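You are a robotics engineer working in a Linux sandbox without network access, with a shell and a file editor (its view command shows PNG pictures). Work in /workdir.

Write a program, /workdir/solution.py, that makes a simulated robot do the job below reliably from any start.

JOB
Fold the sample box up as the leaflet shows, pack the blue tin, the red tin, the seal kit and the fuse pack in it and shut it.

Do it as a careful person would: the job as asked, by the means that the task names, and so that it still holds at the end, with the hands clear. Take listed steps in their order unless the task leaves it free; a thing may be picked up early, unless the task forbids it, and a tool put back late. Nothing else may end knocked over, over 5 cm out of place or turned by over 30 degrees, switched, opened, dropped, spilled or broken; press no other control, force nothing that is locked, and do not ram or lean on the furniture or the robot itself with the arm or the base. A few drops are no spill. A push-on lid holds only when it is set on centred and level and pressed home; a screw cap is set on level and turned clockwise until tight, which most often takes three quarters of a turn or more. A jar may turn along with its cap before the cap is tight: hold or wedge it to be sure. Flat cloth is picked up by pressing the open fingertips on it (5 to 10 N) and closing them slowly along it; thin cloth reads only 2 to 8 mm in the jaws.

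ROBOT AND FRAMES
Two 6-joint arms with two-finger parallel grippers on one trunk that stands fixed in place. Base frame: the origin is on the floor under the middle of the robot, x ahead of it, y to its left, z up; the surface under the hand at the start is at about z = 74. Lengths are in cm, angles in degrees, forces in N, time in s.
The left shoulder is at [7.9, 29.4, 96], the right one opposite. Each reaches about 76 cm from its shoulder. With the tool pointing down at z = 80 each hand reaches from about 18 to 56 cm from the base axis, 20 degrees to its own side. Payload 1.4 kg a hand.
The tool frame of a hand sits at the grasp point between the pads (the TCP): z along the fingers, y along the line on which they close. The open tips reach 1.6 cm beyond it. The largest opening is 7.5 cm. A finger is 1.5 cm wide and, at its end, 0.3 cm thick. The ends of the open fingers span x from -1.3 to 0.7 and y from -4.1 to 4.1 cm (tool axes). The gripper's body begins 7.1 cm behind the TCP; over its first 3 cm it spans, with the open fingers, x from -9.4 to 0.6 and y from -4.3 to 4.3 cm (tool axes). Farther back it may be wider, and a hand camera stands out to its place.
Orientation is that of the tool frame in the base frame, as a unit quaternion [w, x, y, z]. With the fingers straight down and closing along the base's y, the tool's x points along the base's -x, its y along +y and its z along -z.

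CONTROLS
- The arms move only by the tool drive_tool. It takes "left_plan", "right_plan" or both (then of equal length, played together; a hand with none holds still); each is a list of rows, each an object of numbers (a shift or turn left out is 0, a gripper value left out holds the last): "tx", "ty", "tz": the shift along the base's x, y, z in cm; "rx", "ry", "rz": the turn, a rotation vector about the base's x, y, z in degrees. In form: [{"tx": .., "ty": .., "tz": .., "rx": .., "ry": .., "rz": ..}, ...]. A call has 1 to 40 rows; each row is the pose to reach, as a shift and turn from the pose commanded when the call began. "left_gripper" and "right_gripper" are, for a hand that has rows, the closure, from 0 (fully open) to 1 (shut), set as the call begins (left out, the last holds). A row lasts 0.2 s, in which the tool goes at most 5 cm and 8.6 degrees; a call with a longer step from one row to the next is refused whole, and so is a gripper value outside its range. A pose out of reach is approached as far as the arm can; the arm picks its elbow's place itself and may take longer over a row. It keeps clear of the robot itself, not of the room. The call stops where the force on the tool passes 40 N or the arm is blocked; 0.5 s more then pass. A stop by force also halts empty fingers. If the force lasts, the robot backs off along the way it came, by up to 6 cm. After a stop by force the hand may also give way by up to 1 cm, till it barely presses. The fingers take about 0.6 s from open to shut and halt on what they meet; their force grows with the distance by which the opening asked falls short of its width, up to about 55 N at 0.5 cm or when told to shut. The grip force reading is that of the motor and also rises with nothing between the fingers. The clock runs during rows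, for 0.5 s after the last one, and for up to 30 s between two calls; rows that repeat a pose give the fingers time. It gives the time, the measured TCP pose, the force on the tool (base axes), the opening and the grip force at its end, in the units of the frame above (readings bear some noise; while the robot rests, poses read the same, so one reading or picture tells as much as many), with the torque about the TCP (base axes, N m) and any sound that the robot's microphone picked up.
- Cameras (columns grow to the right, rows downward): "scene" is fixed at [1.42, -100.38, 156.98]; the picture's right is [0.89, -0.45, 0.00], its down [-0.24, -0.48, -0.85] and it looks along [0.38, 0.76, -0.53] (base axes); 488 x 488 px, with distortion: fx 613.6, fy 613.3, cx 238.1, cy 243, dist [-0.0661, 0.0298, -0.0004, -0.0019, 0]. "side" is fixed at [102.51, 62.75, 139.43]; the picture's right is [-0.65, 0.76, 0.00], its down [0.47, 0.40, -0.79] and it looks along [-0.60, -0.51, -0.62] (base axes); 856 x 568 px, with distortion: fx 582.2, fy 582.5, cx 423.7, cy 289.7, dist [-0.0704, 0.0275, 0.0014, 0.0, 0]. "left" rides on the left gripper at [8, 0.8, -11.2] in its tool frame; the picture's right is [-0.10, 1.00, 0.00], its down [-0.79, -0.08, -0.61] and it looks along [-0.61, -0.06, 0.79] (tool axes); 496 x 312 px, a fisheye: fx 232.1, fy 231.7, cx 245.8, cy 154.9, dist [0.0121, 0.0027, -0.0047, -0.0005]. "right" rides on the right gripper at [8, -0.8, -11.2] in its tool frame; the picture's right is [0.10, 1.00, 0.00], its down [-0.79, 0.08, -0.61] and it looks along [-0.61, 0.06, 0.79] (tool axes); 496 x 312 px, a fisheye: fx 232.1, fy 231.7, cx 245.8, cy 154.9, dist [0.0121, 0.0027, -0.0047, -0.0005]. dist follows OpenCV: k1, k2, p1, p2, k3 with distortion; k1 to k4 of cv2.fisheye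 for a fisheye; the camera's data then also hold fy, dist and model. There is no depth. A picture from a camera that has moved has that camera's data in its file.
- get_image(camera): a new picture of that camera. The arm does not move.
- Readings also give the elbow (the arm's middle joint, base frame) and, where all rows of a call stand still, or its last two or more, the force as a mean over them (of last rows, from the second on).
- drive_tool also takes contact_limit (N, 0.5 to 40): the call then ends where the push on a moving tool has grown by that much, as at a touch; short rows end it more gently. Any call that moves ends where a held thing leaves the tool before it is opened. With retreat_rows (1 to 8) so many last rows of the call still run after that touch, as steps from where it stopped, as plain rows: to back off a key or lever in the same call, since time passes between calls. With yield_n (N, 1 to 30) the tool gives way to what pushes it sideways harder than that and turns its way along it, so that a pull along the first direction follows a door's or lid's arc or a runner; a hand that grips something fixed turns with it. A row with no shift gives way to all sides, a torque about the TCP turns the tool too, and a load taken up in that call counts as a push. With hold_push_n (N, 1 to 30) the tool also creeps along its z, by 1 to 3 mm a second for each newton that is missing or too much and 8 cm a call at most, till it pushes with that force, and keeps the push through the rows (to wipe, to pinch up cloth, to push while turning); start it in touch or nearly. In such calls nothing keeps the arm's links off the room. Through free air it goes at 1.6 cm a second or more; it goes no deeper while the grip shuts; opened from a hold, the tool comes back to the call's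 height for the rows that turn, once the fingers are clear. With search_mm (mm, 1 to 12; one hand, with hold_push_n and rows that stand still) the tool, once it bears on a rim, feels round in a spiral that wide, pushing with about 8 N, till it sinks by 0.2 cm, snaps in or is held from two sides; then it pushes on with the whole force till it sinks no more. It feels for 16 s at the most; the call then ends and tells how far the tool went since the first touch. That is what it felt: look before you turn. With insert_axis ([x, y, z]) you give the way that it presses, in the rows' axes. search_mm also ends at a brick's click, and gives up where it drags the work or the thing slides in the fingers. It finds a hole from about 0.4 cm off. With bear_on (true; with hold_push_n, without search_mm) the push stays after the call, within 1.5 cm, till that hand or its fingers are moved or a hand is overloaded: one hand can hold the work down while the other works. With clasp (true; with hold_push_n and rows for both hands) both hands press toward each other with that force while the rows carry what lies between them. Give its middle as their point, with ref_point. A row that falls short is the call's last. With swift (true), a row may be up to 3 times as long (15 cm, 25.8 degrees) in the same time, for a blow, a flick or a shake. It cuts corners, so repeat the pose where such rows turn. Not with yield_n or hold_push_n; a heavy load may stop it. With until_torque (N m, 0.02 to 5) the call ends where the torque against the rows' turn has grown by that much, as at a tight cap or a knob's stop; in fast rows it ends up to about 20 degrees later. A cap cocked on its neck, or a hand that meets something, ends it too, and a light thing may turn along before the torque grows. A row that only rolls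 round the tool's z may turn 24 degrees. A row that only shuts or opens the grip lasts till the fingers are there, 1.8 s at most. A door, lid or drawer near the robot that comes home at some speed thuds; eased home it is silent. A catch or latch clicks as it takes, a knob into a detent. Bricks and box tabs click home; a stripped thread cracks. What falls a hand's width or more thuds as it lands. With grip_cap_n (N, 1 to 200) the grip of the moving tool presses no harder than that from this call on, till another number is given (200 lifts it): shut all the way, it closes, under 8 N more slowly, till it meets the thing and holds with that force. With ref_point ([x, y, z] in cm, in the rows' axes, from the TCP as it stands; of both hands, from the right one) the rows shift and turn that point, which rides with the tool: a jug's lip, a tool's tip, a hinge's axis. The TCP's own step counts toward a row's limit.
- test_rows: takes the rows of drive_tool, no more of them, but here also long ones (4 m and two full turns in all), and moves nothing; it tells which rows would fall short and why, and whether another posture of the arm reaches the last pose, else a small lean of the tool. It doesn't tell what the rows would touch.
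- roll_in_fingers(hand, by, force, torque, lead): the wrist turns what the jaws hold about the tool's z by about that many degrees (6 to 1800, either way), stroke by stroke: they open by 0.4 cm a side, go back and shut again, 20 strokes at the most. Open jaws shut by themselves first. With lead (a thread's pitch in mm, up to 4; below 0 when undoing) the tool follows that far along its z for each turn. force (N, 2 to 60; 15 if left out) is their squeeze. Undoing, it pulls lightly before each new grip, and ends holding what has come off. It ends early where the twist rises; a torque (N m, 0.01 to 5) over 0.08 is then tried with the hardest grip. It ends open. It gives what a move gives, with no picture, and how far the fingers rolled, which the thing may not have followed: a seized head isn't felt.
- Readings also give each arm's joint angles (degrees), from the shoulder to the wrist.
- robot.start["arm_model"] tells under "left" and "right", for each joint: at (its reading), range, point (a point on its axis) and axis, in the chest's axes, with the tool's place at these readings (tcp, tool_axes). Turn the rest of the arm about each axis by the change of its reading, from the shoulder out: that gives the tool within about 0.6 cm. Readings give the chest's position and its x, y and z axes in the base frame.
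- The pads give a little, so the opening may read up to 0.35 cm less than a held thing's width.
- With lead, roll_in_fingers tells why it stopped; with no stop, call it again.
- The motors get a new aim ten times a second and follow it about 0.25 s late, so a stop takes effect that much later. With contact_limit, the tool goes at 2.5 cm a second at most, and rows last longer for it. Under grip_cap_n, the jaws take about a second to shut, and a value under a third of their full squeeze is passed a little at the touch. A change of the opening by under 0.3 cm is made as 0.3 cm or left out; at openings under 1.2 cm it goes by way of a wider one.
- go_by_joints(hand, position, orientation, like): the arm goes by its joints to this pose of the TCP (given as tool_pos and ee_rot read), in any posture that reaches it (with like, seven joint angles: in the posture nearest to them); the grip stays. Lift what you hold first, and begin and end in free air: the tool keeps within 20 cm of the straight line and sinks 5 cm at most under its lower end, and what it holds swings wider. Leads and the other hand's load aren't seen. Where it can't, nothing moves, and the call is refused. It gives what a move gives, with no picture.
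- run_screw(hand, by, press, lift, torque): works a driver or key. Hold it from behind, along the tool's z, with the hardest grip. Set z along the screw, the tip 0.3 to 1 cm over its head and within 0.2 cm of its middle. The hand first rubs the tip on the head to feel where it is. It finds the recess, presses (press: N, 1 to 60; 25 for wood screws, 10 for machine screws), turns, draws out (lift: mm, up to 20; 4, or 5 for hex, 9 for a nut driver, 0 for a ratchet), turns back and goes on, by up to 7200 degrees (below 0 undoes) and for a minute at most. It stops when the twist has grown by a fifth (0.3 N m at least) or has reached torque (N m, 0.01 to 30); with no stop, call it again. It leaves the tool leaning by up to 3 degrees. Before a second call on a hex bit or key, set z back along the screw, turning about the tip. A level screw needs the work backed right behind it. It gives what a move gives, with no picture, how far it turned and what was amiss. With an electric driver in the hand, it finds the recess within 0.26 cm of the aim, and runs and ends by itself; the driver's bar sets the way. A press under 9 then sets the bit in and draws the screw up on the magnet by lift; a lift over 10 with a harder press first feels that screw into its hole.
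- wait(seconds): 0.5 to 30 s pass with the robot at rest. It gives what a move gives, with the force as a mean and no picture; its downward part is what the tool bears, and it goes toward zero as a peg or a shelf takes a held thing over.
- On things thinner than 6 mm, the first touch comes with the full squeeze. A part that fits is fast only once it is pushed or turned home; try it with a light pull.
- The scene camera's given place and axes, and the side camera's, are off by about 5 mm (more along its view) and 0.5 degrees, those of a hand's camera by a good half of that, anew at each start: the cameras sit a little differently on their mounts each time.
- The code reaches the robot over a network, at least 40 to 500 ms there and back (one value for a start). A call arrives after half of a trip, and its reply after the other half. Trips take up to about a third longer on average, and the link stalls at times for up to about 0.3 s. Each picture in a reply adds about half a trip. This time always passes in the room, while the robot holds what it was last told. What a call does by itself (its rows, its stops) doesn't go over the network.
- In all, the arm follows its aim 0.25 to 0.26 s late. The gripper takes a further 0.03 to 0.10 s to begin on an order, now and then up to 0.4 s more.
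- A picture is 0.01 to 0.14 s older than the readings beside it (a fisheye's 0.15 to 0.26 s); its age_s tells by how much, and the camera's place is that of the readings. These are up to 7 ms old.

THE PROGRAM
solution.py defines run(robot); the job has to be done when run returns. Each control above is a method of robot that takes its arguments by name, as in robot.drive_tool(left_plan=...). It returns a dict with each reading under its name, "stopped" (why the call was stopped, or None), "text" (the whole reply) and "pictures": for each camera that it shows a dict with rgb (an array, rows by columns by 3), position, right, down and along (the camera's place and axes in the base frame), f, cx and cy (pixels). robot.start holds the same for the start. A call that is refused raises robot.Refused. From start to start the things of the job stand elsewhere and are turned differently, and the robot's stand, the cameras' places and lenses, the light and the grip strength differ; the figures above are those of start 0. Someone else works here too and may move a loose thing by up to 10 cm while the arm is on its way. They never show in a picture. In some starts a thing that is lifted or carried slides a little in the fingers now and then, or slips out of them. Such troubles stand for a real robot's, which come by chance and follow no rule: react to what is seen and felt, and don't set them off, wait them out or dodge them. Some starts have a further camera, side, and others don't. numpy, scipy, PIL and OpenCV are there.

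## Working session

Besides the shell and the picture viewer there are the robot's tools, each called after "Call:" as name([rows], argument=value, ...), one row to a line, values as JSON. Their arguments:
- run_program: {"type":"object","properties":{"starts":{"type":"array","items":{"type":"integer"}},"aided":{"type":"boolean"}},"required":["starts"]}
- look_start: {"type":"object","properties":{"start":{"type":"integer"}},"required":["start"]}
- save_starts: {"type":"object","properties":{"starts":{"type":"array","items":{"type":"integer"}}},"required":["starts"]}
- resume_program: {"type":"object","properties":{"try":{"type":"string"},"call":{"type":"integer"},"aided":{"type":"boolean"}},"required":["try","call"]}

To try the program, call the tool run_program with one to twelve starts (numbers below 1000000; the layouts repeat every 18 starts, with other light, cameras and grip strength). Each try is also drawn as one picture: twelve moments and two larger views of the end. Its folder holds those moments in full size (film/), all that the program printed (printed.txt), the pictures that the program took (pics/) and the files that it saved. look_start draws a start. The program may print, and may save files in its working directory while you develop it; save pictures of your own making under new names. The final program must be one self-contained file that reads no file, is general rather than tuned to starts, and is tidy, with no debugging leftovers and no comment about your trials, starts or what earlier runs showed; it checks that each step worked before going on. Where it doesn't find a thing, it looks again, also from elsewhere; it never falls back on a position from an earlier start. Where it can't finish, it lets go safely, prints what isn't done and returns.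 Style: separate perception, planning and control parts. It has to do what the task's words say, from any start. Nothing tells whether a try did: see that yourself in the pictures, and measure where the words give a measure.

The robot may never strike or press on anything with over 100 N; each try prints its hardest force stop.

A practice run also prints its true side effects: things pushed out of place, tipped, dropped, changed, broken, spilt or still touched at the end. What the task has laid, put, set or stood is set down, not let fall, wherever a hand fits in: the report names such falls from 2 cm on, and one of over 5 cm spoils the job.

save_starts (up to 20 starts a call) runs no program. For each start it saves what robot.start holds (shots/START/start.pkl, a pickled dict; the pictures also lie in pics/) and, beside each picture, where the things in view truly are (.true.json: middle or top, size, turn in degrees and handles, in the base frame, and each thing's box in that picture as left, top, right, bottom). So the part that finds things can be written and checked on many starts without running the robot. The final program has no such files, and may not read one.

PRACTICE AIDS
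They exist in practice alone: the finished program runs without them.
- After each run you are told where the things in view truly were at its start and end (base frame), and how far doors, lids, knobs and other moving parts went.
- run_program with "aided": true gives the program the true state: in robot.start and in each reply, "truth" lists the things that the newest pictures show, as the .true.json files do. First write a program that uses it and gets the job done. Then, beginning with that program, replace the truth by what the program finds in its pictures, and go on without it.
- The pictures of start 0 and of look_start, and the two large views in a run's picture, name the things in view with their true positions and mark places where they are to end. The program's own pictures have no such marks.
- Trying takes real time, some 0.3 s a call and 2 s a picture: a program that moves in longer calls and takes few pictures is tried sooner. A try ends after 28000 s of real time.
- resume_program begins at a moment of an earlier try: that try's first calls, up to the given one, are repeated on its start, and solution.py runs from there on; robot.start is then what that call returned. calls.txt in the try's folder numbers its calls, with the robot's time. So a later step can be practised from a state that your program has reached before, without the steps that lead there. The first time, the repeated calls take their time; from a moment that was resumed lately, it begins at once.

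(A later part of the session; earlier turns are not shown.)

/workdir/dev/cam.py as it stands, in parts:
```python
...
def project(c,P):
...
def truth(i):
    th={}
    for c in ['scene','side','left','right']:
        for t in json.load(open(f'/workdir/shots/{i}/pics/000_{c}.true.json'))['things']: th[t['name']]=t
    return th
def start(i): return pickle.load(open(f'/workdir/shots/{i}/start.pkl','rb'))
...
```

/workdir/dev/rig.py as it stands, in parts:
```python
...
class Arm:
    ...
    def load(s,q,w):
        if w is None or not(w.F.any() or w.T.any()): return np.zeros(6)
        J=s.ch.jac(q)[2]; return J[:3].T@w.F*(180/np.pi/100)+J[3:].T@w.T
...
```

```bash
cd /workdir/runs; for r in 040 045 047 052; do echo "#### $r"; cut -c1-190 ${r}_start6/log.txt | sed 's/, 74\.[0-9]\]/]/' | head -32; done
```

```text
#### 040
== ears
hold tip [-0.55 17.26  0.42] err 0.9 2 F [ -0.   0. -18.] gap 0.00 0 [36.2, -3.5] -2.0  {}
pinch 0 tip [  9.54 -14.07   2.76] err 0.2 0 F [-1.  0.  2.] gap 1.64 0 [36.2, -3.5] -2.0  {+fear: -2}
163 tip [ 7.71 -4.06  2.74] err 0.4 4 F [-2. -0.  0.] gap 0.27 28 [36.2, -3.5] -2.0  {+fear: 158, +side: 89}
rest tip [ 4.18 -9.09  7.57] err 0.4 1 F [-2. -0.  2.] gap 2.54 0 [36.2, -3.5] -2.0  {+fear: 84, +side: 84}
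pinch 8 tip [ -9.33 -12.48   2.85] err 0.2 0 F [-4. -1.  2.] gap 2.06 0 [36.2, -3.5] -2.0  {-fear: -1}
163 tip [-8.43 -4.76  2.63] err 0.6 1 F [-1. -2.  2.] gap 0.23 30 [36.0, -3.5] -2.0 1 {-fear: 162, -side: 90}
rest tip [-5.91 -9.04  7.67] err 0.3 0 F [1. 1. 2.] gap 2.52 0 [36.0, -3.5] -2.0  {-fear: 85, -side: 86}
hold tip [ -0.64 -16.9    0.39] err 0.7 1 F [  1.  -0. -18.] gap 0.00 27 [36.0, -3.5] -2.0  {}
pinch 0 tip [ 9.79 14.26  2.72] err 0.3 0 F [ 8. -6.  0.] gap 0.99 0 [36.0, -3.5] -2.0  {+bear: 2, +side: 84}
163 tip [7.97 3.83 2.83] err 0.3 2 F [-0.  1. -0.] gap 0.23 31 [35.9, -3.4] -2.0  {+bear: 159, +side: 89}
rest tip [4.51 9.09 7.46] err 0.5 0 F [ 2. -0.  2.] gap 2.52 0 [35.9, -3.4] -2.0  {+bear: 84, +side: 84}
pinch 8 tip [-9.04 12.6   2.92] err 0.1 0 F [-2. -1. -1.] gap 0.21 47 [35.8, -3.4] -2.0  {-bear: 8, -side: 90}
163 tip [-8.35  5.01  2.93] err 0.3 1 F [-0.  2. -1.] gap 0.23 30 [35.8, -3.4] -2.0  {-bear: 163, -side: 90}
rest tip [-5.92  9.16  7.62] err 0.4 0 F [-0. -0.  3.] gap 2.52 0 [35.8, -3.4] -2.0  {-bear: 86, -side: 86}
ckpt ears 150 t 318.1
== fprise
squeeze tip [ -3.05 -16.12   0.28] err 0.2 0 F [  1.   2. -25.] gap 6.53 10 [35.8, -3.8] -1.0  {-fear: 85, +fear: 83}
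rock 24 d 1.5 tip [ -3.44 -15.72   1.71] err 0.7 1 F [  1.   6. -24.] gap 6.05 11 [35.8, -3.8] -1.0  {inner: 16, -fear: 85, +fear: 83, wall top: 18}
open tip [ -3.04 -16.69   1.2 ] err 0.6 2 F [-3. -2. -4.] gap 7.48 0 [35.8, -3.8] -1.0  {inner: 3, -fear: 85, +fear: 83, wall top: 4}
squeeze tip [ -2.69 -16.14   0.24] err 0.2 0 F [  1.   1. -24.] gap 6.51 9 [35.8, -4.1] -1.0  {inner: 3, -fear: 85, +fear: 83, wall top: 4}
rock 24 d 1.5 tip [ -3.09 -15.56   1.69] err 0.5 1 F [  3.   8. -26.] gap 6.15 10 [35.8, -4.1] -1.0  {inner: 22, -fear: 85, +fear: 83, wall top: 21}
open tip [ -2.63 -16.58   1.16] err 0.4 1 F [-4. -2. -3.] gap 7.50 0 [35.8, -4.1] -1.0  {inner: 7, -fear: 85, +fear: 83, wall top: 7}
squeeze tip [ -2.72 -16.02   0.27] err 0.2 0 F [  1.   2. -24.] gap 6.61 10 [35.8, -4.4] -1.0  {inner: 7, -fear: 85, +fear: 83, wall top: 7}
rock 32 d 1.7 tip [ -3.21 -15.12   2.04] err 0.6 1 F [  3.   7. -27.] gap 5.88 6 [35.8, -4.4] -1.0  {inner: 36, -fear: 85, +fear: 83, wall top: 26}
open tip [ -2.7  -16.58   1.21] err 0.5 2 F [-3. -1. -4.] gap 7.48 0 [35.8, -4.4] -1.0  {inner: 18, -fear: 85, +fear: 83, wall top: 8}
squeeze tip [ -2.54 -15.6    0.28] err 0.2 0 F [  0.   1. -24.] gap 6.57 9 [35.7, -4.7] -1.0  {inner: 19, -fear: 84, +fear: 83, wall top: 8}
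rock 32 d 2.0 tip [ -3.05 -14.61   1.93] err 0.5 1 F [  3.   8. -26.] gap 5.54 0 [35.7, -4.7] -1.0  {inner: 52, -fear: 84, +fear: 83, wall top: 23}
to 4.2 tip [ -3.05 -14.3    1.64] err 0.7 2 F [  3.   6. -25.] gap 4.22 0 [35.7, -4.7] -1.0  {inner: 71, -fear: 84, +fear: 83, wall top: 21}
to 2.9 tip [ -3.04 -13.64   1.22] err 0.6 2 F [ -1.   3. -24.] gap 2.65 0 [35.7, -4.7] -1.0  {inner: 89, -fear: 84, +fear: 83, wall top: 23}
to 1.3 tip [ -3.06 -13.27   0.91] err 0.8 2 F [  2.   6. -26.] gap 1.43 2 [35.7, -4.7] -1.0  {inner: 120, -fear: 84, +fear: 83, wall top: 22}
to 0.9 tip [ -3.08 -13.29   0.9 ] err 1.0 2 F [  1.   6. -24.] gap 1.32 12 [35.7, -4.7] -1.0  {inner: 122, -fear: 84, +fear: 83, wall top: 21}
#### 045
== fup
squeeze tip [ -2.94 -16.06   0.26] err 0.2 0 F [  0.   1. -25.] gap 6.59 8 [35.8, -3.8] -1.0  {-fear: 85, +fear: 83}
rock 24 d 1.5 tip [ -3.27 -14.93   1.44] err 0.5 1 F [ -3.   1. -24.] gap 4.91 0 [35.8, -3.8] -1.0  {-fear: 85, +fear: 83}
open tip [ -2.88 -16.46   1.18] err 0.4 1 F [-4. -3. -3.] gap 7.48 0 [35.8, -3.8] -1.0  {-fear: 85, +fear: 83}
squeeze tip [ -2.67 -16.16   0.24] err 0.2 0 F [  1.   1. -26.] gap 6.59 7 [35.8, -4.1] -1.0  {-fear: 85, +fear: 83}
rock 24 d 1.5 tip [ -3.06 -15.63   1.69] err 0.5 1 F [  0.   6. -25.] gap 6.26 11 [35.8, -4.1] -1.0  {inner: 17, -fear: 85, +fear: 83, wall top: 18}
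open tip [ -2.62 -16.62   1.19] err 0.4 2 F [-3. -1. -3.] gap 7.50 0 [35.8, -4.1] -1.0  {inner: 4, -fear: 85, +fear: 83, wall top: 4}
squeeze tip [ -2.72 -16.07   0.26] err 0.2 0 F [  0.   3. -25.] gap 6.59 8 [35.8, -4.5] -1.0  {inner: 4, -fear: 85, +fear: 83, wall top: 4}
rock 24 d 1.5 tip [ -3.07 -15.47   1.67] err 0.5 1 F [  1.   6. -26.] gap 6.19 9 [35.8, -4.5] -1.0  {inner: 22, -fear: 85, +fear: 83, wall top: 21}
open tip [ -2.7  -16.56   1.15] err 0.3 1 F [-4. -1. -3.] gap 7.50 0 [35.8, -4.4] -1.0  {inner: 7, -fear: 85, +fear: 83, wall top: 7}
hold tip [-0.39  5.2   0.49] err 0.8 2 F [  1.   0. -23.] gap 0.00 0 [35.8, -4.4] -1.0  {}
push tip [ -1.09 -16.11   2.64] err 0.6 1 F [ 4.  0. -5.] gap 7.50 0 [35.8, -4.4] -1.0  {inner: 7, -fear: 85, +fear: 83, wall top: 7}
lift tip [ -1.32 -14.2    6.42] err 0.5 1 F [ 0.  2. -1.] gap 7.50 0 [35.8, -4.4] -1.0  {front: 16, inner: 16, -fear: 85, +fear: 83, wall top: 16}
up tip [-1.18 -6.55  8.42] err 1.3 2 F [-6.  8. -4.] gap 7.50 0 [35.8, -4.4] -1.0  {front: 91, inner: 10, -fear: 104, +fear: 99, wall top: 13}
rest tip [ -1.77 -16.08  10.4 ] err 0.5 1 F [ 5. -2.  0.] gap 7.50 0 [35.8, -4.4] -1.0  {front: 51, inner: 10, -fear: 85, +fear: 84, wall top: 9}
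ckpt fup 178 t 399.3
== sweep
up tip [ -1.53 -11.17   6.3 ] err 0.8 2 F [1. 2. 2.] gap 4.49 0 [35.8, -4.4] -1.0  {front: 90, inner: 10, -fear: 90, -side: 84, +fear: 90, +side: 82, wall top: 9}
b 0 tip [-1.62 -8.9   7.41] err 2.8 7 F [5. 4. 0.] gap 4.47 0 [35.8, -4.4] -1.0  {front: 92, inner: 18, -fear: 105, -side: 83, +fear: 101, +side: 82, wall top: 19}
b 20 tip [-1.59 -8.32  7.14] err 2.5 7 F [ 1.  3. -2.] gap 4.47 0 [35.8, -4.4] -1.0  {front: 92, inner: 21, -fear: 108, -side: 83, +fear: 104, +side: 82, wall top: 25}
b 40 tip [-1.6  -7.79  6.61] err 2.3 5 F [-0.  4. -3.] gap 4.49 0 [35.8, -4.4] -1.0  {front: 92, inner: 22, -fear: 108, -side: 83, +fear: 104, +side: 82, wall top: 36}
b 60 tip [-1.5  -7.52  5.8 ] err 2.0 5 F [ 3.  1. -5.] gap 4.51 1 [35.8, -4.4] -1.0  {front: 91, inner: 24, -fear: 100, -side: 83, +fear: 98, +side: 82, wall top: 49}
b 80 tip [-1.39 -8.04  4.71] err 1.2 3 F [-2. -2. -5.] gap 4.54 2 [35.8, -4.4] -1.0  {front: 83, inner: 29, -fear: 89, -side: 85, +fear: 89, +side: 85, wall top: 70}
b 95 tip [-1.41 -8.1   4.33] err 1.0 3 F [-0. -4. -6.] gap 4.56 3 [35.8, -4.4] -1.0  {front: 84, inner: 39, -fear: 89, -side: 86, +fear: 89, +side: 86, wall top: 68}
8 3.6 tip [-1.48 -8.38  2.34] err 1.2 1 F [ 5.  1. -4.] gap 3.61 1 [35.8, -4.4] -1.0  {front: 88, inner: 58, -fear: 89, -side: 89, +fear: 89, +side: 89, wall top: 87}
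0 3.3 tip [-1.47 -7.72  1.02] err 1.4 0 F [ 4.  2. -4.] gap 3.36 1 [35.8, -4.4] -1.0  {front: 88, inner: 60, -fear: 90, -side: 89, +fear: 90, +side: 89, wall top: 90}
0 3 tip [-1.52 -7.83  0.84] err 0.5 0 F [ 3.  2. -5.] gap 2.98 2 [35.8, -4.4] -1.0  {front: 88, inner: 64, -fear: 90, -side: 89, +fear: 90, +side: 89, wall top: 90}
shut tip [-1.47 -8.59  0.88] err 0.5 1 F [-2.  4.  0.] gap 1.26 21 [35.8, -4.4] -1.0  {front: 90, inner: 105, -fear: 90, -side: 88, +fear: 90, +side: 88, wall top: 69}
hard tip [-1.49 -8.81  0.84] err 0.5 0 F [-1.  2. -1.] gap 0.84 58 [35.8, -4.4] -1.0  {front: 90, inner: 109, -fear: 90, -side: 88, +fear: 90, +side: 88, wall top: 71}
open tip [-1.17 -8.15  0.82] err 0.9 2 F [-0.  1. -0.] gap 3.04 0 [35.8, -4.4] -1.0  {front: 90, inner: 109, -fear: 90, -side: 88, +fear: 90, +side: 88, wall top: 70}
free tip [-1.3  -8.31 10.16] err 0.3 0 F [1. 0. 2.] gap 3.04 0 [35.8, -4.4] -1.0  {front: 90, inner: 108, -fear: 90, -side: 88, +fear: 90, +side: 88, wall top: 70}
ckpt sweep 198 t 422.8
#### 047
== sweep
up tip [ -1.51 -11.25   6.22] err 0.7 3 F [0. 3. 2.] gap 4.49 0 [35.8, -4.4] -1.0  {front: 89, inner: 10, -fear: 90, -side: 84, +fear: 89, +side: 82, wall top: 9}
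b 0 tip [-1.58 -9.53  7.16] err 2.1 5 F [4. 3. 0.] gap 4.47 0 [35.8, -4.4] -1.0  {front: 91, inner: 16, -fear: 101, -side: 83, +fear: 98, +side: 82, wall top: 17}
b 25 tip [-1.6  -8.69  6.87] err 2.0 5 F [ 0.  5. -4.] gap 4.47 0 [35.8, -4.4] -1.0  {front: 92, inner: 21, -fear: 110, -side: 83, +fear: 105, +side: 82, wall top: 25}
b 50 tip [-1.55 -8.01  6.06] err 1.8 4 F [ 2.  3. -5.] gap 4.49 0 [35.8, -4.4] -1.0  {front: 92, inner: 22, -fear: 110, -side: 83, +fear: 105, +side: 81, wall top: 43}
z 5.9 tip [-1.37 -9.22  5.15] err 1.7 4 F [-2. -3. -6.] gap 6.05 2 [35.8, -4.4] -1.0  {front: 83, inner: 27, -fear: 88, -side: 84, +fear: 92, +side: 83, wall top: 64}
z 5.3 tip [-1.3  -9.81  4.29] err 1.7 3 F [  1.  -6. -10.] gap 6.07 4 [35.8, -4.4] -1.0  {front: 76, inner: 30, -fear: 88, -side: 88, +fear: 88, +side: 88, wall top: 79}
z 5.2 tip [-1.27 -9.8   4.08] err 1.9 3 F [  1.  -5. -13.] gap 6.09 5 [35.8, -4.4] -1.0  {front: 77, inner: 35, -fear: 89, -side: 89, +fear: 89, +side: 89, wall top: 78}
in tip [-1.5  -8.35  4.25] err 0.9 2 F [-1.  0. -2.] gap 4.49 0 [35.8, -4.5] -1.0  {front: 82, inner: 32, -fear: 90, -side: 89, +fear: 90, +side: 89, wall top: 79}
8 3.6 tip [-1.41 -8.38  2.68] err 0.9 1 F [ 5.  1. -7.] gap 3.61 1 [35.8, -4.5] -1.0  {front: 88, inner: 50, -fear: 90, -side: 90, +fear: 90, +side: 90, wall top: 90}
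0 3.3 tip [-1.48 -7.62  1.36] err 1.1 1 F [ 3.  3. -4.] gap 3.34 2 [35.8, -4.5] -1.0  {front: 88, inner: 51, -fear: 90, -side: 90, +fear: 90, +side: 90, wall top: 97}
0 3 tip [-1.52 -7.72  1.19] err 0.2 0 F [ 4.  4. -7.] gap 2.96 2 [35.8, -4.5] -1.0  {front: 89, inner: 55, -fear: 90, -side: 90, +fear: 90, +side: 90, wall top: 97}
shut tip [-1.53 -8.37  1.15] err 0.4 1 F [ 7.  6. -7.] gap 1.68 26 [35.8, -4.5] -1.0  {front: 89, inner: 92, -fear: 90, -side: 88, +fear: 90, +side: 88, wall top: 77}
hard tip [-1.51 -8.79  1.16] err 0.2 0 F [-2.  1. -7.] gap 0.84 58 [35.8, -4.4] -1.0  {front: 90, inner: 110, -fear: 90, -side: 88, +fear: 90, +side: 88, wall top: 71}
ow: [21.49, -22.31, 117.49]
right joints allow a turn about the tool's z of: [90.0, -150.0]
chest position: [-0.02, -0.01, 95.98]
chest axes: [[1.0, 0.0, 0.0003], [0.0, 1.0, 0.0], [-0.0003, 0.0, 1.0]]
open tip [-0.84 -8.07  0.43] err 1.3 2 F [-0.  1. -1.] gap 3.04 0 [35.8, -4.4] -1.0  {front: 90, inner: 108, -fear: 90, -side: 88, +fear: 90, +side: 88, wall top: 70}
free tip [-0.89 -8.28  8.03] err 0.4 1 F [-4. -3.  2.] gap 3.04 0 [35.8, -4.4] -1.0  {front: 90, inner: 108, -fear: 90, -side: 88, +fear: 90, +side: 88, wall top: 70}
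ckpt sweep 196 t 431.9
== home
  TEXT 435.4 ['the right forearm leant on something, up to 12 N']
  TEXT 437.2 ['right SHORT: row 5 (row 5: the arm would meet the other arm; short by 1.0 cm and 1.0 degrees)', 'the right forearm leant on something, up to 14 N']
STOP  [35.8, -4.4] -1.0  {front: 90, inner: 108, -bear: 85, -fear: 90, -side: 88, +bear: 84, +fear: 90, +side: 88, wall top: 70}
#### 052
== home
6 tip [ -1.62 -10.     1.59] err 0.2 1 F [-1. -8. -3.] gap 3.09 3 [35.8, -4.4] -1.0  {}
    [89.8, 69.7, 108.4]
10 tip [-1.56 -9.94  1.56] err 0.2 1 F [  0. -10.  -5.] gap 3.11 4 [35.8, -4.5] -1.0  {}
    [89.8, 69.7, 108.5]
14 tip [-1.43 -9.94  1.47] err 1.4 4 F [  0. -10.  -6.] gap 3.13 5 [35.8, -5.8] -1.0  {}
    [89.8, 69.5, 109.1]
17 tip [-1.69 -9.83  0.94] err 3.9 9 F [ 0. -9. -4.] gap 3.13 4 [35.5, -8.4] -1.0  {}
    [89.7, 76.3, 104.0]
off tip [-2.17 -7.83  1.2 ] err 2.8 6 F [5. 8. 1.] gap 3.09 2 [35.5, -8.4] -1.0 1 {}
    [90.5, 76.8, 102.2]
cap tip [-2.12 -8.62  1.57] err 3.1 6 F [ 1.  8. -2.] gap 1.01 21 [35.5, -7.8] -1.0 1 {}
    [90.5, 76.8, 103.5]
20 tip [-2.42 -8.75  1.26] err 3.3 7 F [ -1.   5. -23.] gap 1.05 24 [35.6, -7.8] -1.0  {}
    [90.5, 78.7, 101.7]
  TEXT 458.9 ['heard: click, click']
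30 tip [-2.62 -8.85  1.21] err 3.4 7 F [  2.   8. -32.] gap 1.07 24 [35.6, -7.8] -1.0  {}
    [90.5, 79.4, 101.0]
open tip [-2.12 -8.23  1.18] err 2.7 5 F [1. 6. 0.] gap 2.02 3 [35.6, -7.7] -1.0  {}
    [90.5, 78.8, 100.2]
free tip [-2.2  -8.48  8.11] err 0.4 1 F [1. 1. 3.] gap 1.97 0 [35.6, -7.7] -1.0  {}
    [89.5, 78.8, 100.2]
ckpt home 215 t 463.1
```

```bash
cd /workdir/runs; for r in 048 049 050 051; do echo "#### $r"; cut -c1-150 ${r}_start6/log.txt | sed 's/, 74\.[0-9]\]/]/; s/\[35.8, -4.4\] -1.0//' | paste -s -d' ' | sed 's/  */ /g' | cut -c1-1700; done; python3 - <<'E'
import json
t=json.load(open('/workdir/shots/0/pics/000_side.true.json'))
for x in t['things']:
    if x['name'] in('sample box','sample box inner wall','sample box wall top','blue tin','seal kit'): print(x)
print([k for k in t if k!='things'])
E
```

```text
#### 048
== home off tip [-0.37 5.15 8.14] err 0.2 0 F [-0. 1. 3.] gap 0.00 0 {front: 90, inner: 108, wall top: 70} look tip [-3.82 -3.76 6.2 ] err 0.4 1 F [ 5. -5. 1.] gap 7.48 0 {front: 90, inner: 108, wall top: 70} over tip [-0.02 -9.29 9.14] err 0.2 1 F [-3. -3. 1.] gap 0.00 45 {front: 90, inner: 108, wall top: 70} TEXT 445.6 ['right SHORT: row 1 (row 1: the arm would meet the other arm; short by 0.7 cm and 0.0 degrees)'] STOP {front: 90, inner: 108, -bear: 85, -fear: 90, -side: 88, +bear: 84, +fear: 90, +side: 88, wall top: 70}
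#### 049
== home off tip [-7.67 41.76 19.43] err 0.1 0 F [4. 2. 2.] gap 7.50 0 [36.3, -3.8] -1.0 {front: 90, inner: 108, wall top: 70} over tip [-0.55 -9.93 8.85] err 0.2 0 F [-4. -3. 0.] gap 0.00 45 [36.3, -3.8] -1.0 {front: 90, inner: 108, wall top: 70} on tip [-0.43 -9.73 5.95] err 0.4 1 F [-1. 0. 0.] gap 0.00 45 [36.3, -3.8] -1.0 {front: 90, inner: 108, wall top: 70} 6 tip [-0.51 -9.76 5.65] err 0.3 0 F [ 3. 2. -7.] gap 0.00 45 [36.3, -3.8] -1.0 {front: 90, inner: 108, wall top: 70} 12 tip [-0.6 -9.8 5.71] err 0.3 0 F [ 2. 3. -14.] gap 0.00 44 [36.3, -3.8] -1.0 {front: 90, inner: 108, wall top: 70} 20 tip [-0.66 -9.94 5.77] err 0.4 0 F [ 2. 2. -22.] gap 0.00 45 [36.3, -3.8] -1.0 {front: 90, inner: 108, wall top: 70} 27 tip [ -0.64 -10.1 5.8 ] err 0.5 1 F [ 2. 2. -29.] gap 0.00 45 [36.3, -3.8] -1.0 {front: 90, inner: 108, wall top: 70} 33 tip [ -0.88 -10.14 5.62] err 0.5 1 F [ 2. 3. -34.] gap 0.00 45 [36.3, -3.8] -1.0 {front: 90, inner: 108, wall top: 70} free tip [ -0.59 -10.15 8.68] err 0.5 1 F [1. 0. 2.] gap 0.00 44 [36.3, -3.8] -1.0 {front: 90, inner: 107, wall top: 70} ckpt home 206 t 455.9
#### 050
== home over tip [-0.07 -8.98 8.78] err 0.2 1 F [-3. -3. 3.] gap 0.00 44 {front: 90, inner: 108, wall top: 70} on tip [-0. -8.86 5.93] err 0.3 1 F [ 4. 6. -1.] gap 0.00 45 {front: 90, inner: 108, wall top: 70} 6 tip [ 0.05 -8.64 5.46] err 0.3 1 F [ 1. 2. -7.] gap 0.00 44 {front: 90, inner: 108, wall top: 70} 12 tip [-0.01 -8.71 5.51] err 0.2 1 F [ -1. 0. -13.] gap 0.00 45 {front: 90, inner: 108, wall top: 70} 20 tip [-0.09 -8.79 5.57] err 0.2 1 F [ -0. 1. -22.] gap 0.00 45 {front: 90, inner: 108, wall top: 70} 27 tip [-0.12 -8.87 5.57] err 0.2 1 F [ 2. 5. -27.] gap 0.00 44 {front: 90, inner: 108, wall top: 70} 33 tip [-0.14 -9.07 5.63] err 0.3 1 F [ 0. 0. -33.] gap 0.00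 44 {front: 90, inner: 107, wall top: 70} free tip [-0.08 -9. 8.66] err 0.4 0 F [0. 1. 3.] gap 0.00 45 [35.8, -4.5] -1.0 {front: 90, inner: 107, wall top: 70} ckpt home 207 t 456.9
#### 051
== home cap 8 tip [-1.56 -8.87 3.08] err 0.1 0 F [ 1. -1. 0.] gap 0.86 30 {} [90.0, 68.8, 111.2] 0 tip [-1.54 -8.87 2.96] err 1.5 0 F [ 2. 1. -8.] gap 0.86 29 {} [90.0, 68.8, 111.2] 0 tip [-1.54 -8.87 2.96] err 1.5 0 F [ 2. 1. -9.] gap 0.86 29 {} [90.0, 68.8, 111.1] open tip [-1.37 -8.65 2.88] err 0.9 1 F [ 3. 1. -4.] gap 2.96 0 {} [87.4, 66.2, 84.6] cap 14 tip [-1.4 -8.79 3.05] err 0.1 0 F [ 2. 1. -1.] gap 1.11 14 {} [90.0, 70.0, 103.6] 24 tip [-1.5 -8.84 2.45] err 0.9 0 F [ 2. 0. -28.] gap 1.18 18 {} [89.9, 70.1, 104.1] 24 tip [-1.48 -8.83 2.18] err 0.7 0 F [ 2. 1. -26.] gap 1.15 16 {} [90.1, 69.7, 104.9] TEXT 455.2 ['stopped in row 2 (right hand): the force on the tool passed its limit at 40 N (the readings are from after the stop); the commanded pos STOP [35.7, -5.3] -2.0 {front: 88, inner: 84, -bear: 85, -fear: 89, -side: 88, +bear: 84, +fear: 89, +side: 88, wall top: 70}
{'name': 'sample box', 'centre': [46.0, 0.4, 74.1], 'size': [19.3, 18.3, 0.3], 'yaw': 6.0, 'tilt': 0, 'foot_top_z': [74.0, 74.3], 'box': [292, 246, 437, 336]}
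{'name': 'blue tin', 'centre': [54.4, -24.9, 74.9], 'size': [5.5, 5.5, 1.8], 'yaw': -44.0, 'tilt': 0, 'foot_top_z': [74.0, 75.8], 'box': [230, 241, 260, 263]}
{'name': 'seal kit', 'centre': [34.7, 40.5, 74.9], 'size': [7.0, 4.6, 1.8], 'yaw': 44.0, 'tilt': 0, 'foot_top_z': [74.0, 75.8], 'box': [574, 331, 616, 371]}
{'name': 'sample box wall top', 'centre': [47.4, -14.0, 74.1], 'moves': 'turns', 'axis': [-1.0, -0.1, 0.0], 'pivot': [47.4, -13.6, 74.1], 'now': -0.0, 'shut_open': [90.0, 0.0], 'box': [273, 238, 342, 285]}
{'name': 'sample box inner wall', 'centre': [47.7, -16.7, 74.1], 'handles': [[47.9, -18.3, 74.1]], 'moves': 'turns', 'axis': [-1.0, -0.1, 0.0], 'pivot': [47.5, -14.3, 74.1], 'now': 0.0, 'shut_open': [90.0, 0.0], 'box': [257, 232, 340, 285]}
['time_s']
```

```bash
cd /workdir/dev; cat > /tmp/w/col.py <<'E'
import sys; sys.path.insert(0,'/workdir/dev')
from model import *; from cam import *
np.set_printoptions(precision=2,suppress=True,linewidth=200)
S={}; T=[]
for i in range(18):
    s=start(i); t=truth(i); row=[]
    for cn,c in s['pictures'].items():
        tj=json.load(open(f'/workdir/shots/{i}/pics/000_{cn}.true.json'))['things']
        for x in tj:
            if x['name'] in('blue tin','red tin','seal kit','fuse pack','sample box'):
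                l,tp,r,b=x['box']; im=c['rgb'][max(0,tp-5):b+5,max(0,l-5):r+5]
                if x['name']!='sample box' and cn in('left','right','scene') and i%2==0 and min(im.shape[:2])>12: row.append(cv2.resize(im,(80,80),interpolation=cv2.INTER_CUBIC))
        b=t['sample box']; m=project(c,np.array(b['centre'])).astype(int)
        rgb=cv2.blur(c['rgb'].astype(np.float32),(3,3))+1; L=np.log(rgb); a=L[...,0]-L[...,2]; g=L[...,1]-(L[...,0]+L[...,2])/2
        tb=(a<-.2)&(rgb.max(2)>50); cd=(a>.3)&(a<.9)&(rgb.max(2)>120)&(abs(g)<.15)
        S.setdefault('table',[]).append([np.median(a[tb]),np.median(g[tb]),np.median(rgb.max(2)[tb])])
        if cd.sum()>500: S.setdefault('card',[]).append([np.median(a[cd]),np.median(g[cd]),np.median(rgb.max(2)[cd])])
    if row: T.append(np.hstack((row+[row[0]*0]*14)[:14]))
for k,v in S.items(): print(k,np.percentile(v,[0,10,50,90,100],axis=0).T)
cv2.imwrite('/tmp/w/a.png',np.vstack(T)[...,::-1])
print({k:(v if k!='rgb' else v.shape) for k,v in s['pictures']['left'].items()}); print([k for k in s])
E
python3 /tmp/w/col.py
```

```text
Traceback (most recent call last):
  File "/tmp/w/col.py", line 11, in <module>
    l,tp,r,b=x['box']; im=c['rgb'][max(0,tp-5):b+5,max(0,l-5):r+5]
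             ~^^^^^^^
KeyError: 'box'
```

View /tmp/w/a.png

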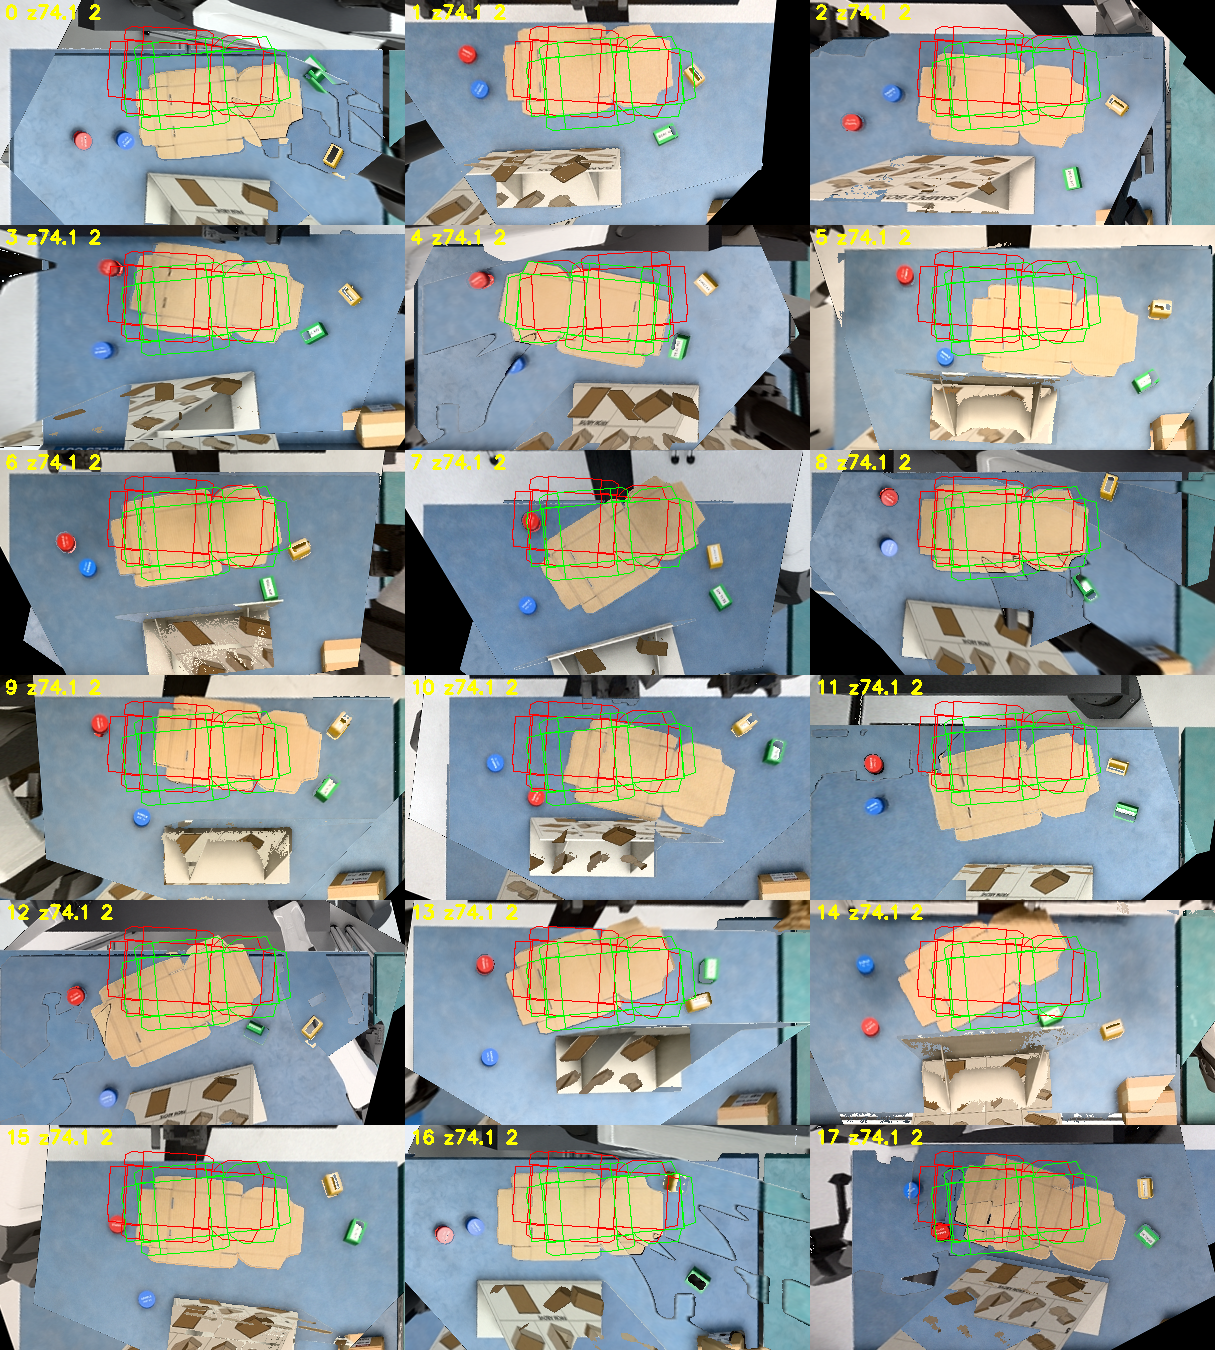

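```bash
cd /workdir/dev; sed -i "s/'fuse pack','sample box'):/'fuse pack','sample box') and 'box' in x:/" /tmp/w/col.py; python3 /tmp/w/col.py
```

```text
table [[ -1.21  -0.41  -0.31  -0.23  -0.22]
 [ -0.13   0.     0.02   0.03   0.21]
 [128.67 151.06 172.61 201.74 240.44]]
card [[  0.33   0.38   0.44   0.52   0.6 ]
 [  0.02   0.04   0.05   0.07   0.08]
 [176.78 203.22 228.11 250.44 255.78]]
{'position': array([ 23.56,  24.53, 112.46]), 'right': array([0.1, 1. , 0. ]), 'down': array([ 0.79, -0.08,  0.61]), 'along': array([ 0.61, -0.06, -0.79]), 'f': 232.1, 'cx': 245.8, 'cy': 154.9, 'fy': 231.7, 'dist': array([ 0.01,  0.  , -0.  , -0.  ]), 'model': 'fisheye', 'age_s': 0.227, 'rgb': (312, 496, 3)}
['stopped', 'text', 't', 'left_tool_pos', 'left_ee_rot', 'left_ft_force', 'left_ft_torque', 'left_finger_gap', 'left_finger_force', 'left_joint angles', 'left_elbow', 'right_tool_pos', 'right_ee_rot', 'right_ft_force', 'right_ft_torque', 'right_finger_gap', 'right_finger_force', 'right_joint angles', 'right_elbow', 'chest position', 'chest axes', 'pictures', 'arm_model']
```

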